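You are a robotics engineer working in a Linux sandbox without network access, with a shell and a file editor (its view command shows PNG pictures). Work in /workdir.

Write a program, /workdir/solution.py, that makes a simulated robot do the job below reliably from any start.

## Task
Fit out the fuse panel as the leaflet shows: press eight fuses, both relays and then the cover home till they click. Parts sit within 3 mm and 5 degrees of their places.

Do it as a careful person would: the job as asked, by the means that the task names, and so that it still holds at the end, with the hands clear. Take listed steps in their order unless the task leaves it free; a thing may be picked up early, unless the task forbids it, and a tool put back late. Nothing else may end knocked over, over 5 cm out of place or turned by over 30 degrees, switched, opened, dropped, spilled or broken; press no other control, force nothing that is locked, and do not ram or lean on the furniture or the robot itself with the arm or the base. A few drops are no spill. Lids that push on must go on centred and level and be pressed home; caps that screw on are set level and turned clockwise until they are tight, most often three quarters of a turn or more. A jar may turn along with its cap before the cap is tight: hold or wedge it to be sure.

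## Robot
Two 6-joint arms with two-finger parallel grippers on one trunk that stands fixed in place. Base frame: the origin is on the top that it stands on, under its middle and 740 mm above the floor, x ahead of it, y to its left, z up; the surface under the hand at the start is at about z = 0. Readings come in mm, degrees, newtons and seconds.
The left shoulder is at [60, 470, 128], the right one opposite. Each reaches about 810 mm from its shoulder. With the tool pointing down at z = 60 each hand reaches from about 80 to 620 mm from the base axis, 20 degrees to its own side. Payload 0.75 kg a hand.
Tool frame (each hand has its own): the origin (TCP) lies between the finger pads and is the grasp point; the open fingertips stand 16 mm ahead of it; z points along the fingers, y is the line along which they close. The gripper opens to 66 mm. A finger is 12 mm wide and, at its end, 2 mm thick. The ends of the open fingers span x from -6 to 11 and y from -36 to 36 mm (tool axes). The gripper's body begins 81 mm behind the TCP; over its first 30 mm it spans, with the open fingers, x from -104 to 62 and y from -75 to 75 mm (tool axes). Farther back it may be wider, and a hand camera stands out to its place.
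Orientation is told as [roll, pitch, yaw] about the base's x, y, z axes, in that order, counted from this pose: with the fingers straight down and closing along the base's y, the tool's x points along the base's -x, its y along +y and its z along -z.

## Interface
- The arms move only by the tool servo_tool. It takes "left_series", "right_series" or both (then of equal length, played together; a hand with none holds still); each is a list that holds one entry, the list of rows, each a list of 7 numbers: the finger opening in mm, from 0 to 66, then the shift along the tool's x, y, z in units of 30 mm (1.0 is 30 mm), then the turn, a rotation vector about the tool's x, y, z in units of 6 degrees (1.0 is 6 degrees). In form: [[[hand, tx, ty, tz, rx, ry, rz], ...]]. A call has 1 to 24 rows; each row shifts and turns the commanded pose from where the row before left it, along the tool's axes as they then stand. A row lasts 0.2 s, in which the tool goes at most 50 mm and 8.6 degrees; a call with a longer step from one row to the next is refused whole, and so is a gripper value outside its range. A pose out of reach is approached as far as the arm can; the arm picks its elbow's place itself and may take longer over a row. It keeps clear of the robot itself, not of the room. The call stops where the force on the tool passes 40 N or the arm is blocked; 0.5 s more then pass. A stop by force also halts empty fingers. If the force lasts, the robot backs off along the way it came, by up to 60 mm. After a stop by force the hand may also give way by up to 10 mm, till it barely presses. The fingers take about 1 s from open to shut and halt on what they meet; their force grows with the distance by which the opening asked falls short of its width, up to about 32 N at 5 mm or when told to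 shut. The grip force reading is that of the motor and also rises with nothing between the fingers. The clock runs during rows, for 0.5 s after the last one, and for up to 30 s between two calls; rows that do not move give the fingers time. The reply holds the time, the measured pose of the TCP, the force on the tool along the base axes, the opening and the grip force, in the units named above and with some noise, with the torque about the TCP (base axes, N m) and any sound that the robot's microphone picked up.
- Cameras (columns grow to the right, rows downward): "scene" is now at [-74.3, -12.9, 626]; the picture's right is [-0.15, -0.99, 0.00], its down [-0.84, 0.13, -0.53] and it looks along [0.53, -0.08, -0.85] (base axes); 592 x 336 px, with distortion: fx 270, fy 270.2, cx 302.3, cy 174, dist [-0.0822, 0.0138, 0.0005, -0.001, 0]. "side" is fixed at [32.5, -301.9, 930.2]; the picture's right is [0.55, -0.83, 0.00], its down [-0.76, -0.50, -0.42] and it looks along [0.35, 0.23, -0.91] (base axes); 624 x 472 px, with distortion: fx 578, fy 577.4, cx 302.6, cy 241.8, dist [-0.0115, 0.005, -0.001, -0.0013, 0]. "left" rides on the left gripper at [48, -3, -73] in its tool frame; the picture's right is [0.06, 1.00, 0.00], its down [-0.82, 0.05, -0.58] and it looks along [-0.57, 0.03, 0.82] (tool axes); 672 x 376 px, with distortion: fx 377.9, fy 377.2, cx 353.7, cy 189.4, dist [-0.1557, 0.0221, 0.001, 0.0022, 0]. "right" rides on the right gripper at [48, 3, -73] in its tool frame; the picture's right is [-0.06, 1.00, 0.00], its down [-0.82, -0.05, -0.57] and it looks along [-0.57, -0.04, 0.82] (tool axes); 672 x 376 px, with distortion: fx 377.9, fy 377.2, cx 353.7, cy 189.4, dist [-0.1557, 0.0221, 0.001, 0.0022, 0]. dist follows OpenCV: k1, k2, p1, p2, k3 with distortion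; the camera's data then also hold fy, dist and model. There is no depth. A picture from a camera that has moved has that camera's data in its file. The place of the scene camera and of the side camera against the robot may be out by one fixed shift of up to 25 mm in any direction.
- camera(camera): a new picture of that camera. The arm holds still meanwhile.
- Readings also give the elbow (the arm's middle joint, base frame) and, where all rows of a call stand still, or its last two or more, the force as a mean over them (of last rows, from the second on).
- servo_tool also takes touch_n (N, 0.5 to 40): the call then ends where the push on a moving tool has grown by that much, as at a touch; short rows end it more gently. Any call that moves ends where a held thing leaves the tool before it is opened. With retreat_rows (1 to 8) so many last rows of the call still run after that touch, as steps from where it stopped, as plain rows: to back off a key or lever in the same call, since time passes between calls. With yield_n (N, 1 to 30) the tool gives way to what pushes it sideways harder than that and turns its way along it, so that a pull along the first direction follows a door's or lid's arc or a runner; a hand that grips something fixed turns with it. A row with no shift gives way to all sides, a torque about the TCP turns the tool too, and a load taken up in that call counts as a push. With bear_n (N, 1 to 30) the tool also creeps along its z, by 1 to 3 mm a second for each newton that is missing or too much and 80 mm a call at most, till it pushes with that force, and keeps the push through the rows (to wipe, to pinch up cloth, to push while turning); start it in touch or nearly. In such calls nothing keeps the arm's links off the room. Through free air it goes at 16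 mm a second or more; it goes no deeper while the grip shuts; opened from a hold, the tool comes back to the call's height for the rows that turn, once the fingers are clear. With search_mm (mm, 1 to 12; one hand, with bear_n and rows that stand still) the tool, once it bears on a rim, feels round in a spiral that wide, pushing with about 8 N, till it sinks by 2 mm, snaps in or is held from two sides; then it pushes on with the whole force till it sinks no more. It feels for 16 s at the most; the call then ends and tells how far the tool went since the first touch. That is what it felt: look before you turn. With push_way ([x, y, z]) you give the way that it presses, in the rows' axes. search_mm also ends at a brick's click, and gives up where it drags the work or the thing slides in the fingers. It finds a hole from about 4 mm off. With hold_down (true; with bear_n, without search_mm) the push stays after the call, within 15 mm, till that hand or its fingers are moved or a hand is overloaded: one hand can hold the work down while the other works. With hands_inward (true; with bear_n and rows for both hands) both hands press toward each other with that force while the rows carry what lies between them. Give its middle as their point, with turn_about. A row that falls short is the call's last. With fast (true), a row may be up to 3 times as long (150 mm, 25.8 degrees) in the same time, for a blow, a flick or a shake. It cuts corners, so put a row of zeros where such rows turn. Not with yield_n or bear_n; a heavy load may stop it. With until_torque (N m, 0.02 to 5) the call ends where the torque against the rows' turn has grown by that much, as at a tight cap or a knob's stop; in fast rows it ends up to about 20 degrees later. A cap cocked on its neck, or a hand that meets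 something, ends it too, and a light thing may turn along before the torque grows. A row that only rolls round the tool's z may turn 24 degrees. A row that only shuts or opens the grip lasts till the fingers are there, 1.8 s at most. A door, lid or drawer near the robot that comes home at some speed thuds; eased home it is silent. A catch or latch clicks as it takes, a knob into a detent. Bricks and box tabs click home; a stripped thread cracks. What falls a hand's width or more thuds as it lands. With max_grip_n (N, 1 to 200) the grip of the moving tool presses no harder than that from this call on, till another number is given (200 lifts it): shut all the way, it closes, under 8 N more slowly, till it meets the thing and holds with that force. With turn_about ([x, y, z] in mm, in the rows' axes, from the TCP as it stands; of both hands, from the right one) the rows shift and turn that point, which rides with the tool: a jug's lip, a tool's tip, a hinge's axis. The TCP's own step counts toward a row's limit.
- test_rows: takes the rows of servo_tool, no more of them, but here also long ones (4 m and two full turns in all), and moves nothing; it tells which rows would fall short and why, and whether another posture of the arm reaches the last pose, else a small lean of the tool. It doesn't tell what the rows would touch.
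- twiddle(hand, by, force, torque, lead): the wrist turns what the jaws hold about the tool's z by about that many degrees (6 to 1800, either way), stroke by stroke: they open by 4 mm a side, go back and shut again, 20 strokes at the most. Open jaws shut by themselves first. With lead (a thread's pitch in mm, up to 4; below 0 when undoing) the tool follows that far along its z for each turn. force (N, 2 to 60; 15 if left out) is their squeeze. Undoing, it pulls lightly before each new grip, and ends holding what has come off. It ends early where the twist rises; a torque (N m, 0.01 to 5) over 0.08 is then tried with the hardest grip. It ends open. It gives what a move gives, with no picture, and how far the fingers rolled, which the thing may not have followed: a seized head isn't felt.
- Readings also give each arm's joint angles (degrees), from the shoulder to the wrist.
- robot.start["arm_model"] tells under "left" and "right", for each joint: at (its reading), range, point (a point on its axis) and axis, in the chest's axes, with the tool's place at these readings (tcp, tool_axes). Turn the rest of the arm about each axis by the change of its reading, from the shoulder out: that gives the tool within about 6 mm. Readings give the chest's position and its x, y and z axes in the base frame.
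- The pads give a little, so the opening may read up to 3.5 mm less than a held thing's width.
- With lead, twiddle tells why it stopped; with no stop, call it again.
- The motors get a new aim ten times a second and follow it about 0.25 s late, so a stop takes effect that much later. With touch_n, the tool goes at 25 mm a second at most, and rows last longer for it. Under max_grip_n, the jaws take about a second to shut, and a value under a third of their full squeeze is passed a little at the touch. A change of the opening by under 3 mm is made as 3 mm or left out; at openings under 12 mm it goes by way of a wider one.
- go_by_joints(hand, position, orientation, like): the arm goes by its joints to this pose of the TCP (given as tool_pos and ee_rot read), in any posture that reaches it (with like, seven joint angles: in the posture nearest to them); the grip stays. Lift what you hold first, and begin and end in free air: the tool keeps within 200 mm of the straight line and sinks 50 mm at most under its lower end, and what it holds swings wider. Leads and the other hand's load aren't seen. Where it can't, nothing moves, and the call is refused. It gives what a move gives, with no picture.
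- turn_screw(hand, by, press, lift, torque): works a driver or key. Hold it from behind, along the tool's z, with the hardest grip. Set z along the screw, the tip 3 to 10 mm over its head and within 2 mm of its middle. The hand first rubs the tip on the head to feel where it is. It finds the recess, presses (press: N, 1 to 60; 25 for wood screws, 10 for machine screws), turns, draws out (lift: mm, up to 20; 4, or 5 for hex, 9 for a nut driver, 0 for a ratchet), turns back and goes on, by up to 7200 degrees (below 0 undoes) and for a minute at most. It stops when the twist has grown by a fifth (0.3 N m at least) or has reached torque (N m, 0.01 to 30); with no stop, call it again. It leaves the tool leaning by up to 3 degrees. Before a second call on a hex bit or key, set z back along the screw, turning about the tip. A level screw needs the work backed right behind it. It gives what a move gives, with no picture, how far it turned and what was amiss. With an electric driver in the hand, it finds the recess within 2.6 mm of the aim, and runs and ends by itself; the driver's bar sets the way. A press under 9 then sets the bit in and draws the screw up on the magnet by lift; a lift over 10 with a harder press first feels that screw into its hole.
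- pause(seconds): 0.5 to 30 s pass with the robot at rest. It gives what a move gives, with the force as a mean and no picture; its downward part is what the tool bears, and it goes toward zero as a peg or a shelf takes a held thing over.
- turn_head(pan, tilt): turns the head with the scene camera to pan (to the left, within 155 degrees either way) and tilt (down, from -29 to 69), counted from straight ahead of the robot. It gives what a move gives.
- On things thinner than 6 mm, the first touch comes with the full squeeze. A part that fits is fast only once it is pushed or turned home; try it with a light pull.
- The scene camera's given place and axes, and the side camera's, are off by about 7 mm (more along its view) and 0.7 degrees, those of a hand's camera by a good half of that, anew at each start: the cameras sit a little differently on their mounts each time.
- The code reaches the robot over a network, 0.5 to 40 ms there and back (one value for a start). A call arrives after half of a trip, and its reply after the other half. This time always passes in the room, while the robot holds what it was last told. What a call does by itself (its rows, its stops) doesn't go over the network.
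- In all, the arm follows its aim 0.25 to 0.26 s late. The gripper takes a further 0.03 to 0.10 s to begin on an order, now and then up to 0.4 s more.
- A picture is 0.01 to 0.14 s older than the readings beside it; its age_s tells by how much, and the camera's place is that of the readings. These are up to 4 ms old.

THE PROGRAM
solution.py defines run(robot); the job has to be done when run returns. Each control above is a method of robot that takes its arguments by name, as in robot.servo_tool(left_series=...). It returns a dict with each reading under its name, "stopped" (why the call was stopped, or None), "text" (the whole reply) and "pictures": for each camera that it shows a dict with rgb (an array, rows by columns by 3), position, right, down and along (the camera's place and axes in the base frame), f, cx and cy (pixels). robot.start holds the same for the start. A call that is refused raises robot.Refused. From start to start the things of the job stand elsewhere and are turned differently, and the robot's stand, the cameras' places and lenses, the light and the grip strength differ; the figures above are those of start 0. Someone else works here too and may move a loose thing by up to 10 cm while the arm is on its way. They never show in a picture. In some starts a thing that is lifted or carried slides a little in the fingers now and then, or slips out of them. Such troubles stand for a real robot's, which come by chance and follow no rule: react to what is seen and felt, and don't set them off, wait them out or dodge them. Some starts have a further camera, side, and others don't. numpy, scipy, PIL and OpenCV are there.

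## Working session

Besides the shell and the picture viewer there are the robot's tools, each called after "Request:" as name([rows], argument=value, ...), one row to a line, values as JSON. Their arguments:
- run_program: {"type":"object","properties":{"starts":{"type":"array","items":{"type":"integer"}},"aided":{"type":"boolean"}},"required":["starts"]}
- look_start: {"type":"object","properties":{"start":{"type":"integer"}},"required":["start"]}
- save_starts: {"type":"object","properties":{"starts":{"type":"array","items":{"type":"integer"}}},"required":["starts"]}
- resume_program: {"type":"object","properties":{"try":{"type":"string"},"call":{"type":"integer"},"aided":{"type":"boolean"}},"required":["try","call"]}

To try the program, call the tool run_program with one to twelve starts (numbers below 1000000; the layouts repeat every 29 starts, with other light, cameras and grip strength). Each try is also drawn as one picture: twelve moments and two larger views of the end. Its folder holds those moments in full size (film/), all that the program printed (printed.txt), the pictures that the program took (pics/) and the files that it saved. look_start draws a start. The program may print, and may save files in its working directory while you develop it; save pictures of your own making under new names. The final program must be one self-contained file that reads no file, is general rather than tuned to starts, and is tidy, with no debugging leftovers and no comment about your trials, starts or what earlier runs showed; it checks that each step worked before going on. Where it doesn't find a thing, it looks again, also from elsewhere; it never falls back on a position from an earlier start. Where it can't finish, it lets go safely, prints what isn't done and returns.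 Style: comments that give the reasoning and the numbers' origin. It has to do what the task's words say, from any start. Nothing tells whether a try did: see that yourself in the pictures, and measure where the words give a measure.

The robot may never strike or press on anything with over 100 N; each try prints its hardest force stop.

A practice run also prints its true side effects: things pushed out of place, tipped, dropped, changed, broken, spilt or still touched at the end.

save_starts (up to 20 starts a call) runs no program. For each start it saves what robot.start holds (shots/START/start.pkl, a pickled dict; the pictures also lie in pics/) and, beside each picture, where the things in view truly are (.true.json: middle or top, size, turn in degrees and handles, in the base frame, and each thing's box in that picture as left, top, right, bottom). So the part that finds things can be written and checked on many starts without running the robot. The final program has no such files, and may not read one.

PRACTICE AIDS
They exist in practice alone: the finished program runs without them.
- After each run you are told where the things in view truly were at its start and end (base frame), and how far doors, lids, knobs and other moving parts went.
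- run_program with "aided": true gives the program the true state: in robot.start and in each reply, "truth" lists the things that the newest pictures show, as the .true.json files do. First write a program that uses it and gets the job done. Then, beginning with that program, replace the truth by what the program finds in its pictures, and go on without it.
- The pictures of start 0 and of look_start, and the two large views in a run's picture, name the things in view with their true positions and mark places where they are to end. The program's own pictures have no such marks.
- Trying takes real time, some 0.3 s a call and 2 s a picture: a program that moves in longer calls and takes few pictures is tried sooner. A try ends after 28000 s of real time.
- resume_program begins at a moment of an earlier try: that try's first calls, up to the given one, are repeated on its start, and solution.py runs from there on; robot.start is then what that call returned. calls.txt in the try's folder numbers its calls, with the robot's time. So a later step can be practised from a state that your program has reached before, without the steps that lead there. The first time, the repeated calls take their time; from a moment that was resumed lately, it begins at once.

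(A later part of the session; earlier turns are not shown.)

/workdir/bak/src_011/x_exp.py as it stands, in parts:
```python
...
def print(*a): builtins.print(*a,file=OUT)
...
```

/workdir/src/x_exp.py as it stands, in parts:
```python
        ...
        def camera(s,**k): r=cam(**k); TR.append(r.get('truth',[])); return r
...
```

Request:
run_program(starts=[165,166,167,168,169,170,171,172,173,174,175,176])

```text
start 165: the program ran to its end; ended at 1166 s after 888 calls; force stops 0; side effects: none; picture: runs/047_start165/film.png
truly, at the start (base frame, mm): red blade fuse middle [486.0, -124.0, 3.0], turned -26.0 degrees; blue blade fuse middle [175.0, -117.0, 3.0], turned -116.0 degrees; orange blade fuse middle [357.0, -377.0, 3.0], turned -125.0 degrees; green blade fuse middle [489.0, -25.0, 3.0], turned 88.0 degrees; brown blade fuse middle [187.0, -171.0, 3.0], turned 125.0 degrees; yellow blade fuse middle [223.0, -63.0, 3.0], turned -99.0 degrees; red blade fuse middle [182.0, -38.0, 3.0], turned 175.0 degrees; blue blade fuse middle [260.0, -364.0, 3.0], turned 132.0 degrees; relay middle [229.0, -125.0, 8.0], turned -76.0 degrees; relay middle [414.0, -366.0, 8.0], turned -63.0 degrees; clear panel cover middle [294.0, 127.0, 28.0], turned -153.0 degrees; white blade fuse middle [263.0, -281.0, 18.0], turned -90.0 degrees; purple blade fuse middle [335.0, -239.0, 18.0], turned -90.0 degrees; fuse holder middle [355.0, -260.0, 9.0], turned -90.0 degrees; leaflet middle [619.0, -81.0, 133.0], turned -92.0 degrees; mill paddle middle [325.0, 325.0, 62.0], turned -90.0 degrees
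truly, at the end (base frame, mm): red blade fuse middle [385.0, 12.0, 40.0], turned 90.0 degrees; blue blade fuse middle [385.0, -21.0, 40.0], turned 90.0 degrees; orange blade fuse middle [385.0, -55.0, 42.0], turned 90.0 degrees; green blade fuse middle [385.0, -87.0, 41.0], turned 90.0 degrees; brown blade fuse middle [338.0, 12.0, 41.0], turned 90.0 degrees; yellow blade fuse middle [338.0, -21.0, 40.0], turned 90.0 degrees; red blade fuse middle [338.0, -54.0, 40.0], turned 90.0 degrees; blue blade fuse middle [338.0, -87.0, 40.0], turned 90.0 degrees; relay middle [338.0, -128.0, 47.0], turned 90.0 degrees; relay middle [385.0, -128.0, 46.0], turned 90.0 degrees; clear panel cover middle [355.0, -60.0, 58.0], turned -90.0 degrees; food mill bowl middle [377.0, 565.0, 66.0], turned -90.0 degrees; small pumpkin roll middle [265.0, -520.0, 37.0], turned -90.0 degrees; sugared slate board middle [265.0, -520.0, 4.0], turned -90.0 degrees; mill paddle middle [325.0, 325.0, 62.0], turned -90.0 degrees; bearing sleeve middle [410.0, 360.0, 32.0], turned -90.0 degrees

start 166: the program ran to its end; ended at 1208 s after 889 calls; force stops 0; side effects: none; picture: runs/047_start166/film.png
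truly, at the start (base frame, mm): red blade fuse middle [451.0, -22.0, 3.0], turned 4.0 degrees; blue blade fuse middle [484.0, -161.0, 3.0], turned -145.0 degrees; orange blade fuse middle [264.0, -23.0, 3.0], turned 119.0 degrees; green blade fuse middle [179.0, -67.0, 3.0], turned -85.0 degrees; brown blade fuse middle [252.0, -335.0, 3.0], turned 89.0 degrees; yellow blade fuse middle [473.0, -374.0, 3.0], turned -127.0 degrees; red blade fuse middle [473.0, -96.0, 3.0], turned 25.0 degrees; blue blade fuse middle [490.0, -22.0, 3.0], turned -145.0 degrees; relay middle [206.0, -81.0, 8.0], turned -79.0 degrees; relay middle [241.0, -176.0, 8.0], turned 16.0 degrees; clear panel cover middle [388.0, 160.0, 28.0], turned -2.0 degrees; purple blade fuse middle [335.0, -239.0, 18.0], turned -90.0 degrees; fuse holder middle [355.0, -260.0, 9.0], turned -90.0 degrees; white blade fuse middle [263.0, -281.0, 18.0], turned -90.0 degrees; brass crank nut middle [410.0, 290.0, 16.0], turned -90.0 degrees; mill paddle middle [325.0, 325.0, 62.0], turned -90.0 degrees
truly, at the end (base frame, mm): red blade fuse middle [385.0, 12.0, 40.0], turned 90.0 degrees; blue blade fuse middle [338.0, -87.0, 40.0], turned 90.0 degrees; orange blade fuse middle [385.0, -54.0, 40.0], turned 90.0 degrees; green blade fuse middle [385.0, -87.0, 40.0], turned 90.0 degrees; brown blade fuse middle [338.0, 12.0, 40.0], turned 90.0 degrees; yellow blade fuse middle [338.0, -21.0, 40.0], turned 90.0 degrees; red blade fuse middle [338.0, -54.0, 40.0], turned 90.0 degrees; blue blade fuse middle [385.0, -21.0, 40.0], turned 90.0 degrees; relay middle [385.0, -128.0, 46.0], turned 90.0 degrees; relay middle [338.0, -128.0, 46.0], turned 90.0 degrees; clear panel cover middle [355.0, -60.0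, 58.0], turned -90.0 degrees; food mill bowl middle [377.0, 566.0, 66.0], turned -90.0 degrees; small pumpkin roll middle [265.0, -520.0, 37.0], turned -90.0 degrees; sugared slate board middle [265.0, -520.0, 4.0], turned -90.0 degrees; mill paddle middle [325.0, 325.0, 62.0], turned -90.0 degrees; bearing sleeve middle [410.0, 360.0, 32.0], turned -90.0 degrees
Setback: the part is no longer there

start 167: the program ran to its end; ended at 1244 s after 962 calls; force stops 0; side effects: none; picture: runs/047_start167/film.png
truly, at the start (base frame, mm): red blade fuse middle [227.0, -57.0, 3.0], turned 23.0 degrees; blue blade fuse middle [455.0, -72.0, 3.0], turned 18.0 degrees; orange blade fuse middle [439.0, 152.0, 3.0], turned 135.0 degrees; green blade fuse middle [487.0, -113.0, 3.0], turned -45.0 degrees; brown blade fuse middle [493.0, 4.0, 3.0], turned -176.0 degrees; yellow blade fuse middle [465.0, -155.0, 3.0], turned 99.0 degrees; red blade fuse middle [359.0, -338.0, 3.0], turned 78.0 degrees; blue blade fuse middle [504.0, -172.0, 3.0], turned 90.0 degrees; relay middle [409.0, -412.0, 8.0], turned 52.0 degrees; relay middle [211.0, -109.0, 8.0], turned 58.0 degrees; clear panel cover middle [199.0, 90.0, 28.0], turned -79.0 degrees; purple blade fuse middle [335.0, -239.0, 18.0], turned -90.0 degrees; white blade fuse middle [263.0, -281.0, 18.0], turned -90.0 degrees; fuse holder middle [355.0, -260.0, 9.0], turned -90.0 degrees; brass crank nut middle [410.0, 290.0, 16.0], turned -90.0 degrees; thumb nut middle [465.0, 285.0, 16.0], turned -90.0 degrees
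truly, at the end (base frame, mm): red blade fuse middle [338.0, -54.0, 40.0], turned 90.0 degrees; blue blade fuse middle [385.0, -21.0, 40.0], turned 90.0 degrees; orange blade fuse middle [385.0, -54.0, 40.0], turned 90.0 degrees; green blade fuse middle [385.0, -87.0, 40.0], turned 90.0 degrees; brown blade fuse middle [338.0, 12.0, 40.0], turned 90.0 degrees; yellow blade fuse middle [338.0, -21.0, 41.0], turned 90.0 degrees; red blade fuse middle [385.0, 12.0, 41.0], turned 90.0 degrees; blue blade fuse middle [338.0, -87.0, 40.0], turned 90.0 degrees; relay middle [385.0, -128.0, 46.0], turned 90.0 degrees; relay middle [338.0, -128.0, 46.0], turned 90.0 degrees; clear panel cover middle [355.0, -60.0, 58.0], turned 90.0 degrees; small pumpkin roll middle [265.0, -520.0, 37.0], turned -90.0 degrees; food mill bowl middle [377.0, 565.0, 66.0], turned -90.0 degrees; sugared slate board middle [265.0, -520.0, 4.0], turned -90.0 degrees; mill paddle middle [325.0, 325.0, 62.0], turned -90.0 degrees; bearing sleeve middle [410.0, 360.0, 32.0], turned -90.0 degrees
Setback: the tips have met the plate; the part has yet to be pressed home

start 168: the program ran to its end; ended at 1247 s after 939 calls; force stops 0; side effects: none; picture: runs/047_start168/film.png
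truly, at the start (base frame, mm): red blade fuse middle [312.0, -371.0, 3.0], turned 24.0 degrees; blue blade fuse middle [111.0, -246.0, 3.0], turned 61.0 degrees; orange blade fuse middle [157.0, -61.0, 3.0], turned 93.0 degrees; green blade fuse middle [186.0, -206.0, 3.0], turned 85.0 degrees; brown blade fuse middle [479.0, -1.0, 3.0], turned 41.0 degrees; yellow blade fuse middle [203.0, -54.0, 3.0], turned 159.0 degrees; red blade fuse middle [190.0, -255.0, 3.0], turned -85.0 degrees; blue blade fuse middle [455.0, -53.0, 3.0], turned 13.0 degrees; relay middle [474.0, -124.0, 8.0], turned -2.0 degrees; relay middle [375.0, -381.0, 8.0], turned -121.0 degrees; clear panel cover middle [333.0, 162.0, 28.0], turned 18.0 degrees; purple blade fuse middle [335.0, -239.0, 18.0], turned -90.0 degrees; white blade fuse middle [263.0, -281.0, 18.0], turned -90.0 degrees; fuse holder middle [355.0, -260.0, 9.0], turned -90.0 degrees; brass crank nut middle [410.0, 290.0, 16.0], turned -90.0 degrees; mill paddle middle [325.0, 325.0, 62.0], turned -90.0 degrees
truly, at the end (base frame, mm): red blade fuse middle [385.0, 12.0, 40.0], turned 90.0 degrees; blue blade fuse middle [338.0, -87.0, 40.0], turned 90.0 degrees; orange blade fuse middle [385.0, -54.0, 40.0], turned 90.0 degrees; green blade fuse middle [385.0, -87.0, 41.0], turned 90.0 degrees; brown blade fuse middle [338.0, 12.0, 41.0], turned 90.0 degrees; yellow blade fuse middle [338.0, -21.0, 40.0], turned 90.0 degrees; red blade fuse middle [338.0, -54.0, 40.0], turned 90.0 degrees; blue blade fuse middle [385.0, -21.0, 40.0], turned 90.0 degrees; relay middle [385.0, -128.0, 46.0], turned 90.0 degrees; relay middle [338.0, -128.0, 46.0], turned 90.0 degrees; clear panel cover middle [355.0, -60.0, 58.0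], turned 90.0 degrees; food mill bowl middle [377.0, 565.0, 66.0], turned -90.0 degrees; small pumpkin roll middle [265.0, -520.0, 37.0], turned -90.0 degrees; sugared slate board middle [265.0, -520.0, 4.0], turned -90.0 degrees; mill paddle middle [325.0, 325.0, 62.0], turned -90.0 degrees; bearing sleeve middle [410.0, 360.0, 32.0], turned -90.0 degrees

start 169: the program ran to its end; ended at 1158 s after 919 calls; force stops 0; side effects: none; picture: runs/047_start169/film.png
truly, at the start (base frame, mm): red blade fuse middle [302.0, -374.0, 3.0], turned 100.0 degrees; blue blade fuse middle [463.0, -11.0, 3.0], turned -147.0 degrees; orange blade fuse middle [480.0, -78.0, 3.0], turned 15.0 degrees; green blade fuse middle [181.0, -108.0, 3.0], turned 56.0 degrees; brown blade fuse middle [265.0, -350.0, 3.0], turned 104.0 degrees; yellow blade fuse middle [372.0, -376.0, 3.0], turned -139.0 degrees; red blade fuse middle [190.0, -162.0, 3.0], turned -133.0 degrees; blue blade fuse middle [502.0, -237.0, 3.0], turned -57.0 degrees; relay middle [492.0, -125.0, 8.0], turned 84.0 degrees; relay middle [90.0, -164.0, 8.0], turned 83.0 degrees; clear panel cover middle [269.0, 123.0, 28.0], turned 19.0 degrees; fuse holder middle [355.0, -260.0, 9.0], turned -90.0 degrees; purple blade fuse middle [335.0, -239.0, 18.0], turned -90.0 degrees; white blade fuse middle [263.0, -281.0, 18.0], turned -90.0 degrees; small pumpkin roll middle [265.0, -520.0, 37.0], turned -90.0 degrees; sugared slate board middle [265.0, -520.0, 4.0], turned -90.0 degrees
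truly, at the end (base frame, mm): red blade fuse middle [385.0, 12.0, 40.0], turned 90.0 degrees; blue blade fuse middle [338.0, -87.0, 40.0], turned 90.0 degrees; orange blade fuse middle [385.0, -54.0, 41.0], turned 90.0 degrees; green blade fuse middle [385.0, -87.0, 41.0], turned 90.0 degrees; brown blade fuse middle [338.0, 12.0, 40.0], turned 90.0 degrees; yellow blade fuse middle [338.0, -21.0, 40.0], turned 90.0 degrees; red blade fuse middle [338.0, -54.0, 41.0], turned 90.0 degrees; blue blade fuse middle [385.0, -21.0, 40.0], turned 90.0 degrees; relay middle [338.0, -128.0, 47.0], turned 90.0 degrees; relay middle [385.0, -128.0, 47.0], turned 90.0 degrees; clear panel cover middle [355.0, -60.0, 58.0], turned 90.0 degrees; food mill bowl middle [377.0, 565.0, 66.0], turned -90.0 degrees; small pumpkin roll middle [265.0, -520.0, 37.0], turned -90.0 degrees; sugared slate board middle [265.0, -520.0, 4.0], turned -90.0 degrees; mill paddle middle [325.0, 325.0, 62.0], turned -90.0 degrees; bearing sleeve middle [410.0, 360.0, 32.0], turned -90.0 degrees
Setback: stopped in row 9 (right hand): the held thing left the tool; the commanded pose is now the measured one

start 170: the program ran to its end; ended at 1185 s after 930 calls; force stops 0; side effects: none; picture: runs/047_start170/film.png
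truly, at the start (base frame, mm): red blade fuse middle [284.0, -415.0, 3.0], turned -6.0 degrees; blue blade fuse middle [281.0, -251.0, 3.0], turned -173.0 degrees; orange blade fuse middle [470.0, 28.0, 3.0], turned 178.0 degrees; green blade fuse middle [229.0, -183.0, 3.0], turned 49.0 degrees; brown blade fuse middle [464.0, -265.0, 3.0], turned -73.0 degrees; yellow blade fuse middle [371.0, -270.0, 3.0], turned -129.0 degrees; red blade fuse middle [419.0, -455.0, 3.0], turned 133.0 degrees; blue blade fuse middle [478.0, -338.0, 3.0], turned 53.0 degrees; relay middle [541.0, -412.0, 8.0], turned -39.0 degrees; relay middle [202.0, -125.0, 8.0], turned -19.0 degrees; clear panel cover middle [251.0, 73.0, 28.0], turned 5.0 degrees; food mill bowl middle [377.0, 515.0, 66.0], turned -90.0 degrees; purple blade fuse middle [301.0, -303.0, 18.0], turned -93.0 degrees; white blade fuse middle [227.0, -342.0, 18.0], turned -93.0 degrees; fuse holder middle [320.0, -325.0, 9.0], turned -93.0 degrees; bearing sleeve middle [410.0, 310.0, 32.0], turned -90.0 degrees
truly, at the end (base frame, mm): red blade fuse middle [338.0, -104.0, 40.0], turned 90.0 degrees; blue blade fuse middle [385.0, -71.0, 40.0], turned 90.0 degrees; orange blade fuse middle [385.0, -104.0, 40.0], turned 90.0 degrees; green blade fuse middle [385.0, -137.0, 40.0], turned 90.0 degrees; brown blade fuse middle [338.0, -38.0, 40.0], turned 90.0 degrees; yellow blade fuse middle [338.0, -71.0, 40.0], turned 90.0 degrees; red blade fuse middle [385.0, -38.0, 40.0], turned 90.0 degrees; blue blade fuse middle [338.0, -137.0, 41.0], turned 90.0 degrees; relay middle [385.0, -178.0, 46.0], turned 90.0 degrees; relay middle [338.0, -178.0, 47.0], turned 90.0 degrees; clear panel cover middle [355.0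, -110.0, 58.0], turned -90.0 degrees; food mill bowl middle [377.0, 515.0, 66.0], turned -90.0 degrees; small pumpkin roll middle [265.0, -570.0, 37.0], turned -90.0 degrees; white blade fuse middle [227.0, -342.0, 18.0], turned -93.0 degrees; sugared slate board middle [265.0, -570.0, 4.0], turned -90.0 degrees; purple blade fuse middle [301.0, -304.0, 18.0], turned -93.0 degrees
Setback: the part has slid in the fingers

start 171: the program ran to its end; ended at 1686 s after 1226 calls; force stops 0; side effects: none; picture: runs/047_start171/film.png
truly, at the start (base frame, mm): red blade fuse middle [200.0, -111.0, 3.0], turned 162.0 degrees; blue blade fuse middle [465.0, -80.0, 3.0], turned -54.0 degrees; orange blade fuse middle [119.0, -166.0, 3.0], turned 87.0 degrees; green blade fuse middle [486.0, -133.0, 3.0], turned 139.0 degrees; brown blade fuse middle [453.0, -341.0, 3.0], turned 101.0 degrees; yellow blade fuse middle [254.0, -107.0, 3.0], turned -127.0 degrees; red blade fuse middle [458.0, 24.0, 3.0], turned 126.0 degrees; blue blade fuse middle [161.0, -102.0, 3.0], turned 76.0 degrees; relay middle [444.0, 120.0, 8.0], turned 39.0 degrees; relay middle [241.0, -48.0, 8.0], turned 23.0 degrees; clear panel cover middle [277.0, 127.0, 28.0], turned -161.0 degrees; purple blade fuse middle [335.0, -239.0, 18.0], turned -90.0 degrees; fuse holder middle [355.0, -260.0, 9.0], turned -90.0 degrees; white blade fuse middle [263.0, -281.0, 18.0], turned -90.0 degrees; leaflet middle [630.0, -69.0, 133.0], turned -89.0 degrees; mill paddle middle [325.0, 325.0, 62.0], turned -90.0 degrees
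truly, at the end (base frame, mm): red blade fuse middle [385.0, 12.0, 40.0], turned 90.0 degrees; blue blade fuse middle [338.0, -87.0, 40.0], turned -90.0 degrees; orange blade fuse middle [385.0, -54.0, 40.0], turned 90.0 degrees; green blade fuse middle [385.0, -87.0, 40.0], turned 90.0 degrees; brown blade fuse middle [338.0, 12.0, 40.0], turned 90.0 degrees; yellow blade fuse middle [338.0, -21.0, 40.0], turned 90.0 degrees; red blade fuse middle [338.0, -54.0, 40.0], turned 90.0 degrees; blue blade fuse middle [385.0, -21.0, 40.0], turned 90.0 degrees; relay middle [338.0, -128.0, 46.0], turned 90.0 degrees; relay middle [385.0, -128.0, 46.0], turned 90.0 degrees; clear panel cover middle [355.0, -60.0, 58.0], turned -90.0 degrees; food mill bowl middle [377.0, 565.0, 66.0], turned -90.0 degrees; small pumpkin roll middle [265.0, -520.0, 37.0], turned -90.0 degrees; sugared slate board middle [265.0, -520.0, 4.0], turned -90.0 degrees; mill paddle middle [325.0, 325.0, 62.0], turned -90.0 degrees; bearing sleeve middle [410.0, 360.0, 32.0], turned -90.0 degrees
Setback: the part is no longer there
Setback: stopped in row 24 (right hand): the held thing left the tool; the commanded pose is now the measured one
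Setback: the part has slid in the fingers
Setback: the fingers shut on nothing

start 172: the program ran to its end; ended at 1481 s after 1148 calls; force stops 0; side effects: none; picture: runs/047_start172/film.png
truly, at the start (base frame, mm): red blade fuse middle [133.0, -285.0, 3.0], turned 41.0 degrees; blue blade fuse middle [212.0, -203.0, 3.0], turned 121.0 degrees; orange blade fuse middle [496.0, -33.0, 3.0], turned -40.0 degrees; green blade fuse middle [409.0, -431.0, 3.0], turned 105.0 degrees; brown blade fuse middle [504.0, -313.0, 3.0], turned 163.0 degrees; yellow blade fuse middle [274.0, -228.0, 8.0], turned -51.0 degrees; red blade fuse middle [484.0, -143.0, 3.0], turned 105.0 degrees; blue blade fuse middle [468.0, -202.0, 3.0], turned -139.0 degrees; relay middle [394.0, 68.0, 8.0], turned 31.0 degrees; relay middle [522.0, -423.0, 8.0], turned 89.0 degrees; clear panel cover middle [253.0, 104.0, 28.0], turned -10.0 degrees; brass crank nut middle [410.0, 240.0, 16.0], turned -90.0 degrees; mill paddle middle [325.0, 275.0, 62.0], turned -90.0 degrees; thumb nut middle [465.0, 235.0, 16.0], turned -90.0 degrees; purple blade fuse middle [330.0, -315.0, 18.0], turned -107.0 degrees; white blade fuse middle [249.0, -333.0, 18.0], turned -107.0 degrees
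truly, at the end (base frame, mm): red blade fuse middle [338.0, -104.0, 40.0], turned 90.0 degrees; blue blade fuse middle [385.0, -71.0, 40.0], turned 90.0 degrees; orange blade fuse middle [385.0, -104.0, 40.0], turned -90.0 degrees; green blade fuse middle [385.0, -137.0, 40.0], turned 90.0 degrees; brown blade fuse middle [338.0, -38.0, 40.0], turned 90.0 degrees; yellow blade fuse middle [338.0, -71.0, 41.0], turned 90.0 degrees; red blade fuse middle [385.0, -38.0, 40.0], turned 90.0 degrees; blue blade fuse middle [338.0, -137.0, 41.0], turned 90.0 degrees; relay middle [338.0, -178.0, 46.0], turned 90.0 degrees; relay middle [385.0, -178.0, 46.0], turned 90.0 degrees; clear panel cover middle [355.0, -110.0, 58.0], turned 90.0 degrees; food mill bowl middle [377.0, 515.0, 66.0], turned -90.0 degrees; small pumpkin roll middle [265.0, -570.0, 37.0], turned -90.0 degrees; white blade fuse middle [249.0, -333.0, 18.0], turned -107.0 degrees; sugared slate board middle [265.0, -570.0, 4.0], turned -90.0 degrees; fuse holder middle [343.0, -341.0, 9.0], turned -107.0 degrees
Setback: the tips have met the plate; the part has yet to be pressed home
Setback: the part has slid in the fingers
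Setback: stopped in row 24 (right hand): the held thing left the tool; the commanded pose is now the measured one
Setback: the fingers shut on nothing
Setback: stopped in row 1 (left hand): the held thing left the tool; the commanded pose is now the measured one

start 173: the program ran to its end; ended at 1379 s after 1027 calls; force stops 0; side effects: none; picture: runs/047_start173/film.png
truly, at the start (base frame, mm): red blade fuse middle [475.0, -50.0, 3.0], turned 19.0 degrees; blue blade fuse middle [200.0, -322.0, 3.0], turned -43.0 degrees; orange blade fuse middle [477.0, 41.0, 3.0], turned -98.0 degrees; green blade fuse middle [245.0, -115.0, 3.0], turned -36.0 degrees; brown blade fuse middle [167.0, -16.0, 3.0], turned -129.0 degrees; yellow blade fuse middle [436.0, -198.0, 3.0], turned -107.0 degrees; red blade fuse middle [256.0, 3.0, 3.0], turned -62.0 degrees; blue blade fuse middle [351.0, -366.0, 3.0], turned -7.0 degrees; relay middle [482.0, -148.0, 8.0], turned 36.0 degrees; relay middle [370.0, -195.0, 8.0], turned -110.0 degrees; clear panel cover middle [177.0, 120.0, 28.0], turned 8.0 degrees; purple blade fuse middle [335.0, -239.0, 18.0], turned -90.0 degrees; fuse holder middle [355.0, -260.0, 9.0], turned -90.0 degrees; white blade fuse middle [263.0, -281.0, 18.0], turned -90.0 degrees; mill paddle middle [325.0, 325.0, 62.0], turned -90.0 degrees; brass crank nut middle [410.0, 290.0, 16.0], turned -90.0 degrees
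truly, at the end (base frame, mm): red blade fuse middle [338.0, -54.0, 40.0], turned 90.0 degrees; blue blade fuse middle [338.0, -87.0, 41.0], turned 90.0 degrees; orange blade fuse middle [385.0, -54.0, 40.0], turned 90.0 degrees; green blade fuse middle [385.0, -87.0, 40.0], turned 90.0 degrees; brown blade fuse middle [338.0, 12.0, 40.0], turned 90.0 degrees; yellow blade fuse middle [338.0, -21.0, 40.0], turned 90.0 degrees; red blade fuse middle [385.0, 12.0, 41.0], turned 90.0 degrees; blue blade fuse middle [385.0, -21.0, 40.0], turned 90.0 degrees; relay middle [385.0, -128.0, 46.0], turned 90.0 degrees; relay middle [338.0, -128.0, 46.0], turned 90.0 degrees; clear panel cover middle [355.0, -60.0, 58.0], turned 90.0 degrees; food mill bowl middle [377.0, 565.0, 66.0], turned -90.0 degrees; small pumpkin roll middle [265.0, -520.0, 37.0], turned -90.0 degrees; mill paddle middle [325.0, 325.0, 62.0], turned -90.0 degrees; sugared slate board middle [265.0, -520.0, 4.0], turned -90.0 degrees; bearing sleeve middle [410.0, 360.0, 32.0], turned -90.0 degrees
Setback: stopped in row 8 (left hand): the held thing left the tool; the commanded pose is now the measured one
Setback: the part is no longer there
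Setback: the part has slid in the fingers
Setback: stopped in row 5 (left hand): the held thing left the tool; the commanded pose is now the measured one

start 174: the program ran to its end; ended at 1042 s after 833 calls; force stops 0; side effects: none; picture: runs/047_start174/film.png
truly, at the start (base frame, mm): red blade fuse middle [502.0, -230.0, 3.0], turned 7.0 degrees; blue blade fuse middle [508.0, -133.0, 3.0], turned -170.0 degrees; orange blade fuse middle [227.0, -77.0, 3.0], turned -130.0 degrees; green blade fuse middle [230.0, -282.0, 3.0], turned -165.0 degrees; brown blade fuse middle [500.0, -178.0, 3.0], turned 31.0 degrees; yellow blade fuse middle [459.0, -2.0, 3.0], turned 70.0 degrees; red blade fuse middle [422.0, -291.0, 3.0], turned -20.0 degrees; blue blade fuse middle [167.0, -112.0, 3.0], turned 20.0 degrees; relay middle [383.0, -322.0, 8.0], turned -3.0 degrees; relay middle [284.0, -143.0, 12.0], turned -1.0 degrees; clear panel cover middle [281.0, 196.0, 28.0], turned -156.0 degrees; white blade fuse middle [263.0, -231.0, 18.0], turned -90.0 degrees; purple blade fuse middle [335.0, -189.0, 18.0], turned -90.0 degrees; fuse holder middle [355.0, -210.0, 9.0], turned -90.0 degrees; small pumpkin roll middle [265.0, -470.0, 37.0], turned -90.0 degrees; leaflet middle [629.0, -10.0, 133.0], turned -90.0 degrees
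truly, at the end (base frame, mm): red blade fuse middle [385.0, 62.0, 40.0], turned 90.0 degrees; blue blade fuse middle [338.0, -37.0, 40.0], turned 90.0 degrees; orange blade fuse middle [385.0, -4.0, 40.0], turned 90.0 degrees; green blade fuse middle [385.0, -37.0, 40.0], turned 90.0 degrees; brown blade fuse middle [338.0, 62.0, 40.0], turned 90.0 degrees; yellow blade fuse middle [338.0, 29.0, 40.0], turned 90.0 degrees; red blade fuse middle [338.0, -4.0, 40.0], turned 90.0 degrees; blue blade fuse middle [385.0, 29.0, 41.0], turned 90.0 degrees; relay middle [385.0, -78.0, 47.0], turned 90.0 degrees; relay middle [338.0, -78.0, 46.0], turned 90.0 degrees; clear panel cover middle [355.0, -10.0, 58.0], turned -89.0 degrees; small pumpkin roll middle [265.0, -470.0, 37.0], turned -90.0 degrees; mill paddle middle [325.0, 375.0, 62.0], turned -90.0 degrees; food mill bowl middle [377.0, 616.0, 66.0], turned -90.0 degrees; sugared slate board middle [265.0, -470.0, 4.0], turned -90.0 degrees; bearing sleeve middle [410.0, 410.0, 32.0], turned -90.0 degrees

start 175: the program ran to its end; ended at 1460 s after 1130 calls; force stops 0; side effects: none; picture: runs/047_start175/film.png
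truly, at the start (base frame, mm): red blade fuse middle [407.0, -395.0, 3.0], turned 58.0 degrees; blue blade fuse middle [498.0, -79.0, 3.0], turned -133.0 degrees; orange blade fuse middle [444.0, -169.0, 3.0], turned -116.0 degrees; green blade fuse middle [509.0, -330.0, 3.0], turned -66.0 degrees; brown blade fuse middle [501.0, -174.0, 3.0], turned 89.0 degrees; yellow blade fuse middle [133.0, -301.0, 3.0], turned -174.0 degrees; red blade fuse middle [226.0, -72.0, 3.0], turned 28.0 degrees; blue blade fuse middle [457.0, -44.0, 3.0], turned -95.0 degrees; relay middle [232.0, 20.0, 8.0], turned -175.0 degrees; relay middle [237.0, -146.0, 8.0], turned -163.0 degrees; clear panel cover middle [331.0, 171.0, 28.0], turned 176.0 degrees; fuse holder middle [355.0, -260.0, 9.0], turned -90.0 degrees; purple blade fuse middle [335.0, -239.0, 18.0], turned -90.0 degrees; white blade fuse middle [263.0, -281.0, 18.0], turned -90.0 degrees; brass crank nut middle [410.0, 290.0, 16.0], turned -90.0 degrees; small pumpkin roll middle [265.0, -520.0, 37.0], turned -90.0 degrees
truly, at the end (base frame, mm): red blade fuse middle [338.0, -54.0, 40.0], turned -90.0 degrees; blue blade fuse middle [385.0, -21.0, 40.0], turned 90.0 degrees; orange blade fuse middle [385.0, -54.0, 40.0], turned 90.0 degrees; green blade fuse middle [385.0, -87.0, 40.0], turned 90.0 degrees; brown blade fuse middle [338.0, 12.0, 41.0], turned 90.0 degrees; yellow blade fuse middle [338.0, -21.0, 40.0], turned 90.0 degrees; red blade fuse middle [385.0, 12.0, 41.0], turned 90.0 degrees; blue blade fuse middle [338.0, -87.0, 41.0], turned 90.0 degrees; relay middle [338.0, -128.0, 47.0], turned 90.0 degrees; relay middle [385.0, -128.0, 47.0], turned 90.0 degrees; clear panel cover middle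 [355.0, -60.0, 58.0], turned 90.0 degrees; food mill bowl middle [377.0, 565.0, 66.0], turned -90.0 degrees; small pumpkin roll middle [265.0, -520.0, 37.0], turned -90.0 degrees; sugared slate board middle [265.0, -520.0, 4.0], turned -90.0 degrees; mill paddle middle [325.0, 325.0, 62.0], turned -90.0 degrees; bearing sleeve middle [410.0, 360.0, 32.0], turned -90.0 degrees
Setback: the part has slid in the fingers
Setback: stopped in row 8 (right hand): the held thing left the tool; the commanded pose is now the measured one
Setback: the part has slid in the fingers
Setback: stopped in row 10 (right hand): the held thing left the tool; the commanded pose is now the measured one
Setback: stopped in row 3 (right hand): the held thing left the tool; the commanded pose is now the measured one
Setback: the tips have met the plate; the part has yet to be pressed home

start 176: the program ran to its end; ended at 1104 s after 854 calls; force stops 0; side effects: none; picture: runs/047_start176/film.png
truly, at the start (base frame, mm): red blade fuse middle [453.0, -386.0, 3.0], turned -159.0 degrees; blue blade fuse middle [179.0, -230.0, 3.0], turned 2.0 degrees; orange blade fuse middle [481.0, -15.0, 3.0], turned -98.0 degrees; green blade fuse middle [505.0, -215.0, 3.0], turned -141.0 degrees; brown blade fuse middle [406.0, -385.0, 3.0], turned 39.0 degrees; yellow blade fuse middle [235.0, -49.0, 3.0], turned -126.0 degrees; red blade fuse middle [182.0, -114.0, 3.0], turned 172.0 degrees; blue blade fuse middle [490.0, -165.0, 3.0], turned -169.0 degrees; relay middle [480.0, -109.0, 8.0], turned -129.0 degrees; relay middle [124.0, -68.0, 8.0], turned 63.0 degrees; clear panel cover middle [277.0, 150.0, 28.0], turned -1.0 degrees; food mill bowl middle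 [377.0, 565.0, 66.0], turned -90.0 degrees; bearing sleeve middle [410.0, 360.0, 32.0], turned -90.0 degrees; thumb nut middle [465.0, 365.0, 16.0], turned -90.0 degrees; fuse holder middle [355.0, -260.0, 9.0], turned -90.0 degrees; purple blade fuse middle [335.0, -239.0, 18.0], turned -90.0 degrees
truly, at the end (base frame, mm): red blade fuse middle [338.0, -54.0, 41.0], turned 90.0 degrees; blue blade fuse middle [385.0, -21.0, 40.0], turned 90.0 degrees; orange blade fuse middle [385.0, -54.0, 40.0], turned 90.0 degrees; green blade fuse middle [385.0, -87.0, 40.0], turned 90.0 degrees; brown blade fuse middle [338.0, 12.0, 40.0], turned 90.0 degrees; yellow blade fuse middle [338.0, -21.0, 40.0], turned 90.0 degrees; red blade fuse middle [385.0, 12.0, 41.0], turned 90.0 degrees; blue blade fuse middle [338.0, -87.0, 40.0], turned 90.0 degrees; relay middle [338.0, -128.0, 46.0], turned 90.0 degrees; relay middle [385.0, -128.0, 46.0], turned 90.0 degrees; clear panel cover middle [355.0, -60.0, 58.0], turned 90.0 degrees; food mill bowl middle [377.0, 565.0, 66.0], turned -90.0 degrees; small pumpkin roll middle [265.0, -520.0, 37.0], turned -90.0 degrees; mill paddle middle [325.0, 325.0, 62.0], turned -90.0 degrees; sugared slate board middle [265.0, -520.0, 4.0], turned -90.0 degrees; bearing sleeve middle [410.0, 360.0, 32.0], turned -90.0 degrees
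```

```bash
cd /workdir && cp solution.py bak/final1.py && md5sum solution.py && cat > probe.py <<'EOF'
def run(robot):
    truth = robot.camera(camera="scene").get("truth")
    for t in truth:
        if any(k in t["name"] for k in ("fuse", "relay", "cover")) and t["centre"][2] > 30:
            print(t["name"].split()[0], t["centre"], "yaw", t["yaw"], "tilt", t["tilt"], end="; ")
EOF
cp probe.py solution.py; tail -3 runs/047_start165/calls.txt; ls runs/047_start165; ls runs/047_start165/pics | wc -l
```

```text
bac7f688eee5847f27ba3c0c8374b3f2  solution.py
886 1160.3 s servo_tool
887 1161.4 s servo_tool
888 1166.4 s servo_tool
calls.txt
film
film.png
pics
printed.txt
solution.py
290
```

View /workdir/runs/047_start165/film.png

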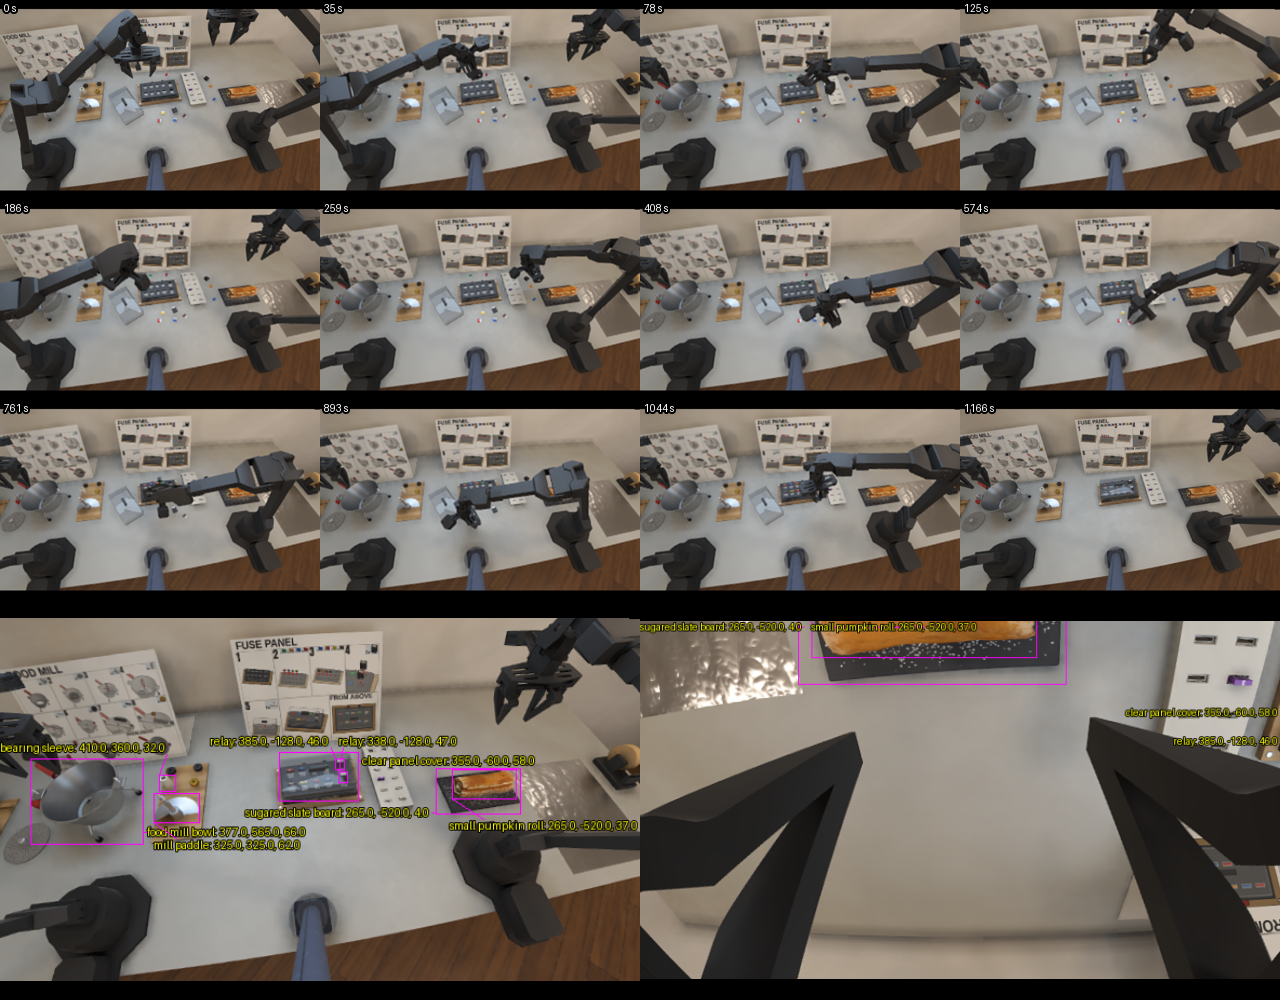

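Request:
resume_program(try="047_start165", call=888, aided=true)

```text
start 165: the program ran to its end; ended at 1166 s after 1 calls; force stops 0; side effects: none; picture: runs/048_start165/film.png
truly, at the start (base frame, mm): red blade fuse middle [486.0, -124.0, 3.0], turned -26.0 degrees; blue blade fuse middle [175.0, -117.0, 3.0], turned -116.0 degrees; orange blade fuse middle [357.0, -377.0, 3.0], turned -125.0 degrees; green blade fuse middle [489.0, -25.0, 3.0], turned 88.0 degrees; brown blade fuse middle [187.0, -171.0, 3.0], turned 125.0 degrees; yellow blade fuse middle [223.0, -63.0, 3.0], turned -99.0 degrees; red blade fuse middle [182.0, -38.0, 3.0], turned 175.0 degrees; blue blade fuse middle [260.0, -364.0, 3.0], turned 132.0 degrees; relay middle [229.0, -125.0, 8.0], turned -76.0 degrees; relay middle [414.0, -366.0, 8.0], turned -63.0 degrees; clear panel cover middle [294.0, 127.0, 28.0], turned -153.0 degrees; white blade fuse middle [263.0, -281.0, 18.0], turned -90.0 degrees; purple blade fuse middle [335.0, -239.0, 18.0], turned -90.0 degrees; fuse holder middle [355.0, -260.0, 9.0], turned -90.0 degrees; leaflet middle [619.0, -81.0, 133.0], turned -92.0 degrees; mill paddle middle [325.0, 325.0, 62.0], turned -90.0 degrees
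truly, at the end (base frame, mm): red blade fuse middle [385.0, 12.0, 40.0], turned 90.0 degrees; blue blade fuse middle [385.0, -21.0, 40.0], turned 90.0 degrees; orange blade fuse middle [385.0, -55.0, 42.0], turned 90.0 degrees; green blade fuse middle [385.0, -87.0, 41.0], turned 90.0 degrees; brown blade fuse middle [338.0, 12.0, 41.0], turned 90.0 degrees; yellow blade fuse middle [338.0, -21.0, 40.0], turned 90.0 degrees; red blade fuse middle [338.0, -54.0, 40.0], turned 90.0 degrees; blue blade fuse middle [338.0, -87.0, 40.0], turned 90.0 degrees; relay middle [338.0, -128.0, 47.0], turned 90.0 degrees; relay middle [385.0, -128.0, 46.0], turned 90.0 degrees; clear panel cover middle [355.0, -60.0, 58.0], turned -90.0 degrees; food mill bowl middle [377.0, 565.0, 66.0], turned -90.0 degrees; small pumpkin roll middle [265.0, -520.0, 37.0], turned -90.0 degrees; sugared slate board middle [265.0, -520.0, 4.0], turned -90.0 degrees; mill paddle middle [325.0, 325.0, 62.0], turned -90.0 degrees; bearing sleeve middle [410.0, 360.0, 32.0], turned -90.0 degrees
red [385.0, 12.0, 40.0] yaw 90.0 tilt 0; blue [385.0, -21.0, 40.0] yaw 90.0 tilt 0; orange [385.0, -55.0, 42.0] yaw 90.0 tilt 2; green [385.0, -87.0, 41.0] yaw 90.0 tilt 2; brown [338.0, 12.0, 41.0] yaw 90.0 tilt 0; yellow [338.0, -21.0, 40.0] yaw 90.0 tilt 0; red [338.0, -54.0, 40.0] yaw 90.0 tilt 0; blue [338.0, -87.0, 40.0] yaw 90.0 tilt 1; relay [338.0, -128.0, 47.0] yaw 90.0 tilt 2; relay [385.0, -128.0, 46.0] yaw 90.0 tilt 0; clear [355.0, -60.0, 58.0] yaw -90.0 tilt 0;
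```

```bash
cd /workdir && md5sum solution.py bak/final1.py runs/047_start165/solution.py && cat solution.py && for s in 166 167 168 169 170 171 172 173 174 175 176; do echo -n "$s: "; tail -1 runs/047_start$s/calls.txt; done
```

```text
c5e0bcfadfca0359eaaf13883098bfdf  solution.py
bac7f688eee5847f27ba3c0c8374b3f2  bak/final1.py
bac7f688eee5847f27ba3c0c8374b3f2  runs/047_start165/solution.py
def run(robot):
    truth = robot.camera(camera="scene").get("truth")
    for t in truth:
        if any(k in t["name"] for k in ("fuse", "relay", "cover")) and t["centre"][2] > 30:
            print(t["name"].split()[0], t["centre"], "yaw", t["yaw"], "tilt", t["tilt"], end="; ")
166: 889 1208.0 s servo_tool
167: 962 1243.9 s servo_tool
168: 939 1247.1 s servo_tool
169: 919 1157.6 s servo_tool
170: 930 1185.5 s servo_tool
171: 1226 1685.9 s servo_tool
172: 1148 1481.3 s servo_tool
173: 1027 1379.1 s servo_tool
174: 833 1041.8 s servo_tool
175: 1130 1459.5 s servo_tool
176: 854 1104.4 s servo_tool
```

Request:
resume_program(try="047_start167", call=962, aided=true)

```text
start 167: the program ran to its end; ended at 1244 s after 1 calls; force stops 0; side effects: none; picture: runs/049_start167/film.png
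truly, at the start (base frame, mm): red blade fuse middle [227.0, -57.0, 3.0], turned 23.0 degrees; blue blade fuse middle [455.0, -72.0, 3.0], turned 18.0 degrees; orange blade fuse middle [439.0, 152.0, 3.0], turned 135.0 degrees; green blade fuse middle [487.0, -113.0, 3.0], turned -45.0 degrees; brown blade fuse middle [493.0, 4.0, 3.0], turned -176.0 degrees; yellow blade fuse middle [465.0, -155.0, 3.0], turned 99.0 degrees; red blade fuse middle [359.0, -338.0, 3.0], turned 78.0 degrees; blue blade fuse middle [504.0, -172.0, 3.0], turned 90.0 degrees; relay middle [409.0, -412.0, 8.0], turned 52.0 degrees; relay middle [211.0, -109.0, 8.0], turned 58.0 degrees; clear panel cover middle [199.0, 90.0, 28.0], turned -79.0 degrees; purple blade fuse middle [335.0, -239.0, 18.0], turned -90.0 degrees; white blade fuse middle [263.0, -281.0, 18.0], turned -90.0 degrees; fuse holder middle [355.0, -260.0, 9.0], turned -90.0 degrees; brass crank nut middle [410.0, 290.0, 16.0], turned -90.0 degrees; thumb nut middle [465.0, 285.0, 16.0], turned -90.0 degrees
truly, at the end (base frame, mm): red blade fuse middle [338.0, -54.0, 40.0], turned 90.0 degrees; blue blade fuse middle [385.0, -21.0, 40.0], turned 90.0 degrees; orange blade fuse middle [385.0, -54.0, 40.0], turned 90.0 degrees; green blade fuse middle [385.0, -87.0, 40.0], turned 90.0 degrees; brown blade fuse middle [338.0, 12.0, 40.0], turned 90.0 degrees; yellow blade fuse middle [338.0, -21.0, 41.0], turned 90.0 degrees; red blade fuse middle [385.0, 12.0, 41.0], turned 90.0 degrees; blue blade fuse middle [338.0, -87.0, 40.0], turned 90.0 degrees; relay middle [385.0, -128.0, 46.0], turned 90.0 degrees; relay middle [338.0, -128.0, 46.0], turned 90.0 degrees; clear panel cover middle [355.0, -60.0, 58.0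], turned 90.0 degrees; small pumpkin roll middle [265.0, -520.0, 37.0], turned -90.0 degrees; food mill bowl middle [377.0, 565.0, 66.0], turned -90.0 degrees; sugared slate board middle [265.0, -520.0, 4.0], turned -90.0 degrees; mill paddle middle [325.0, 325.0, 62.0], turned -90.0 degrees; bearing sleeve middle [410.0, 360.0, 32.0], turned -90.0 degrees
red [338.0, -54.0, 40.0] yaw 90.0 tilt 1; blue [385.0, -21.0, 40.0] yaw 90.0 tilt 0; orange [385.0, -54.0, 40.0] yaw 90.0 tilt 1; green [385.0, -87.0, 40.0] yaw 90.0 tilt 1; brown [338.0, 12.0, 40.0] yaw 90.0 tilt 0; yellow [338.0, -21.0, 41.0] yaw 90.0 tilt 1; red [385.0, 12.0, 41.0] yaw 90.0 tilt 2; blue [338.0, -87.0, 40.0] yaw 90.0 tilt 0; relay [385.0, -128.0, 46.0] yaw 90.0 tilt 1; relay [338.0, -128.0, 46.0] yaw 90.0 tilt 0; clear [355.0, -60.0, 58.0] yaw 90.0 tilt 0;
```

Request:
resume_program(try="047_start172", call=1148, aided=true)

```text
start 172: the program ran to its end; ended at 1481 s after 1 calls; force stops 0; side effects: none; picture: runs/050_start172/film.png
truly, at the start (base frame, mm): red blade fuse middle [133.0, -285.0, 3.0], turned 41.0 degrees; blue blade fuse middle [212.0, -203.0, 3.0], turned 121.0 degrees; orange blade fuse middle [496.0, -33.0, 3.0], turned -40.0 degrees; green blade fuse middle [409.0, -431.0, 3.0], turned 105.0 degrees; brown blade fuse middle [504.0, -313.0, 3.0], turned 163.0 degrees; yellow blade fuse middle [274.0, -228.0, 8.0], turned -51.0 degrees; red blade fuse middle [484.0, -143.0, 3.0], turned 105.0 degrees; blue blade fuse middle [468.0, -202.0, 3.0], turned -139.0 degrees; relay middle [394.0, 68.0, 8.0], turned 31.0 degrees; relay middle [522.0, -423.0, 8.0], turned 89.0 degrees; clear panel cover middle [253.0, 104.0, 28.0], turned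 -10.0 degrees; brass crank nut middle [410.0, 240.0, 16.0], turned -90.0 degrees; mill paddle middle [325.0, 275.0, 62.0], turned -90.0 degrees; thumb nut middle [465.0, 235.0, 16.0], turned -90.0 degrees; purple blade fuse middle [330.0, -315.0, 18.0], turned -107.0 degrees; white blade fuse middle [249.0, -333.0, 18.0], turned -107.0 degrees
truly, at the end (base frame, mm): red blade fuse middle [338.0, -104.0, 40.0], turned 90.0 degrees; blue blade fuse middle [385.0, -71.0, 40.0], turned 90.0 degrees; orange blade fuse middle [385.0, -104.0, 40.0], turned -90.0 degrees; green blade fuse middle [385.0, -137.0, 40.0], turned 90.0 degrees; brown blade fuse middle [338.0, -38.0, 40.0], turned 90.0 degrees; yellow blade fuse middle [338.0, -71.0, 41.0], turned 90.0 degrees; red blade fuse middle [385.0, -38.0, 40.0], turned 90.0 degrees; blue blade fuse middle [338.0, -137.0, 41.0], turned 90.0 degrees; relay middle [338.0, -178.0, 46.0], turned 90.0 degrees; relay middle [385.0, -178.0, 46.0], turned 90.0 degrees; clear panel cover middle [355.0, -110.0, 58.0], turned 90.0 degrees; food mill bowl middle [377.0, 515.0, 66.0], turned -90.0 degrees; small pumpkin roll middle [265.0, -570.0, 37.0], turned -90.0 degrees; white blade fuse middle [249.0, -333.0, 18.0], turned -107.0 degrees; sugared slate board middle [265.0, -570.0, 4.0], turned -90.0 degrees; fuse holder middle [343.0, -341.0, 9.0], turned -107.0 degrees
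red [338.0, -104.0, 40.0] yaw 90.0 tilt 0; blue [385.0, -71.0, 40.0] yaw 90.0 tilt 1; orange [385.0, -104.0, 40.0] yaw -90.0 tilt 1; green [385.0, -137.0, 40.0] yaw 90.0 tilt 0; brown [338.0, -38.0, 40.0] yaw 90.0 tilt 1; yellow [338.0, -71.0, 41.0] yaw 90.0 tilt 1; red [385.0, -38.0, 40.0] yaw 90.0 tilt 0; blue [338.0, -137.0, 41.0] yaw 90.0 tilt 1; relay [338.0, -178.0, 46.0] yaw 90.0 tilt 0; relay [385.0, -178.0, 46.0] yaw 90.0 tilt 0; clear [355.0, -110.0, 58.0] yaw 90.0 tilt 0;
```

Request:
resume_program(try="047_start175", call=1130, aided=true)

```text
start 175: the program ran to its end; ended at 1460 s after 1 calls; force stops 0; side effects: none; picture: runs/051_start175/film.png
truly, at the start (base frame, mm): red blade fuse middle [407.0, -395.0, 3.0], turned 58.0 degrees; blue blade fuse middle [498.0, -79.0, 3.0], turned -133.0 degrees; orange blade fuse middle [444.0, -169.0, 3.0], turned -116.0 degrees; green blade fuse middle [509.0, -330.0, 3.0], turned -66.0 degrees; brown blade fuse middle [501.0, -174.0, 3.0], turned 89.0 degrees; yellow blade fuse middle [133.0, -301.0, 3.0], turned -174.0 degrees; red blade fuse middle [226.0, -72.0, 3.0], turned 28.0 degrees; blue blade fuse middle [457.0, -44.0, 3.0], turned -95.0 degrees; relay middle [232.0, 20.0, 8.0], turned -175.0 degrees; relay middle [237.0, -146.0, 8.0], turned -163.0 degrees; clear panel cover middle [331.0, 171.0, 28.0], turned 176.0 degrees; fuse holder middle [355.0, -260.0, 9.0], turned -90.0 degrees; purple blade fuse middle [335.0, -239.0, 18.0], turned -90.0 degrees; white blade fuse middle [263.0, -281.0, 18.0], turned -90.0 degrees; brass crank nut middle [410.0, 290.0, 16.0], turned -90.0 degrees; small pumpkin roll middle [265.0, -520.0, 37.0], turned -90.0 degrees
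truly, at the end (base frame, mm): red blade fuse middle [338.0, -54.0, 40.0], turned -90.0 degrees; blue blade fuse middle [385.0, -21.0, 40.0], turned 90.0 degrees; orange blade fuse middle [385.0, -54.0, 40.0], turned 90.0 degrees; green blade fuse middle [385.0, -87.0, 40.0], turned 90.0 degrees; brown blade fuse middle [338.0, 12.0, 41.0], turned 90.0 degrees; yellow blade fuse middle [338.0, -21.0, 40.0], turned 90.0 degrees; red blade fuse middle [385.0, 12.0, 41.0], turned 90.0 degrees; blue blade fuse middle [338.0, -87.0, 41.0], turned 90.0 degrees; relay middle [338.0, -128.0, 47.0], turned 90.0 degrees; relay middle [385.0, -128.0, 47.0], turned 90.0 degrees; clear panel cover middle [355.0, -60.0, 58.0], turned 90.0 degrees; food mill bowl middle [377.0, 565.0, 66.0], turned -90.0 degrees; small pumpkin roll middle [265.0, -520.0, 37.0], turned -90.0 degrees; sugared slate board middle [265.0, -520.0, 4.0], turned -90.0 degrees; mill paddle middle [325.0, 325.0, 62.0], turned -90.0 degrees; bearing sleeve middle [410.0, 360.0, 32.0], turned -90.0 degrees
red [338.0, -54.0, 40.0] yaw -90.0 tilt 0; blue [385.0, -21.0, 40.0] yaw 90.0 tilt 0; orange [385.0, -54.0, 40.0] yaw 90.0 tilt 1; green [385.0, -87.0, 40.0] yaw 90.0 tilt 0; brown [338.0, 12.0, 41.0] yaw 90.0 tilt 1; yellow [338.0, -21.0, 40.0] yaw 90.0 tilt 1; red [385.0, 12.0, 41.0] yaw 90.0 tilt 2; blue [338.0, -87.0, 41.0] yaw 90.0 tilt 1; relay [338.0, -128.0, 47.0] yaw 90.0 tilt 1; relay [385.0, -128.0, 47.0] yaw 90.0 tilt 1; clear [355.0, -60.0, 58.0] yaw 90.0 tilt 0;
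```

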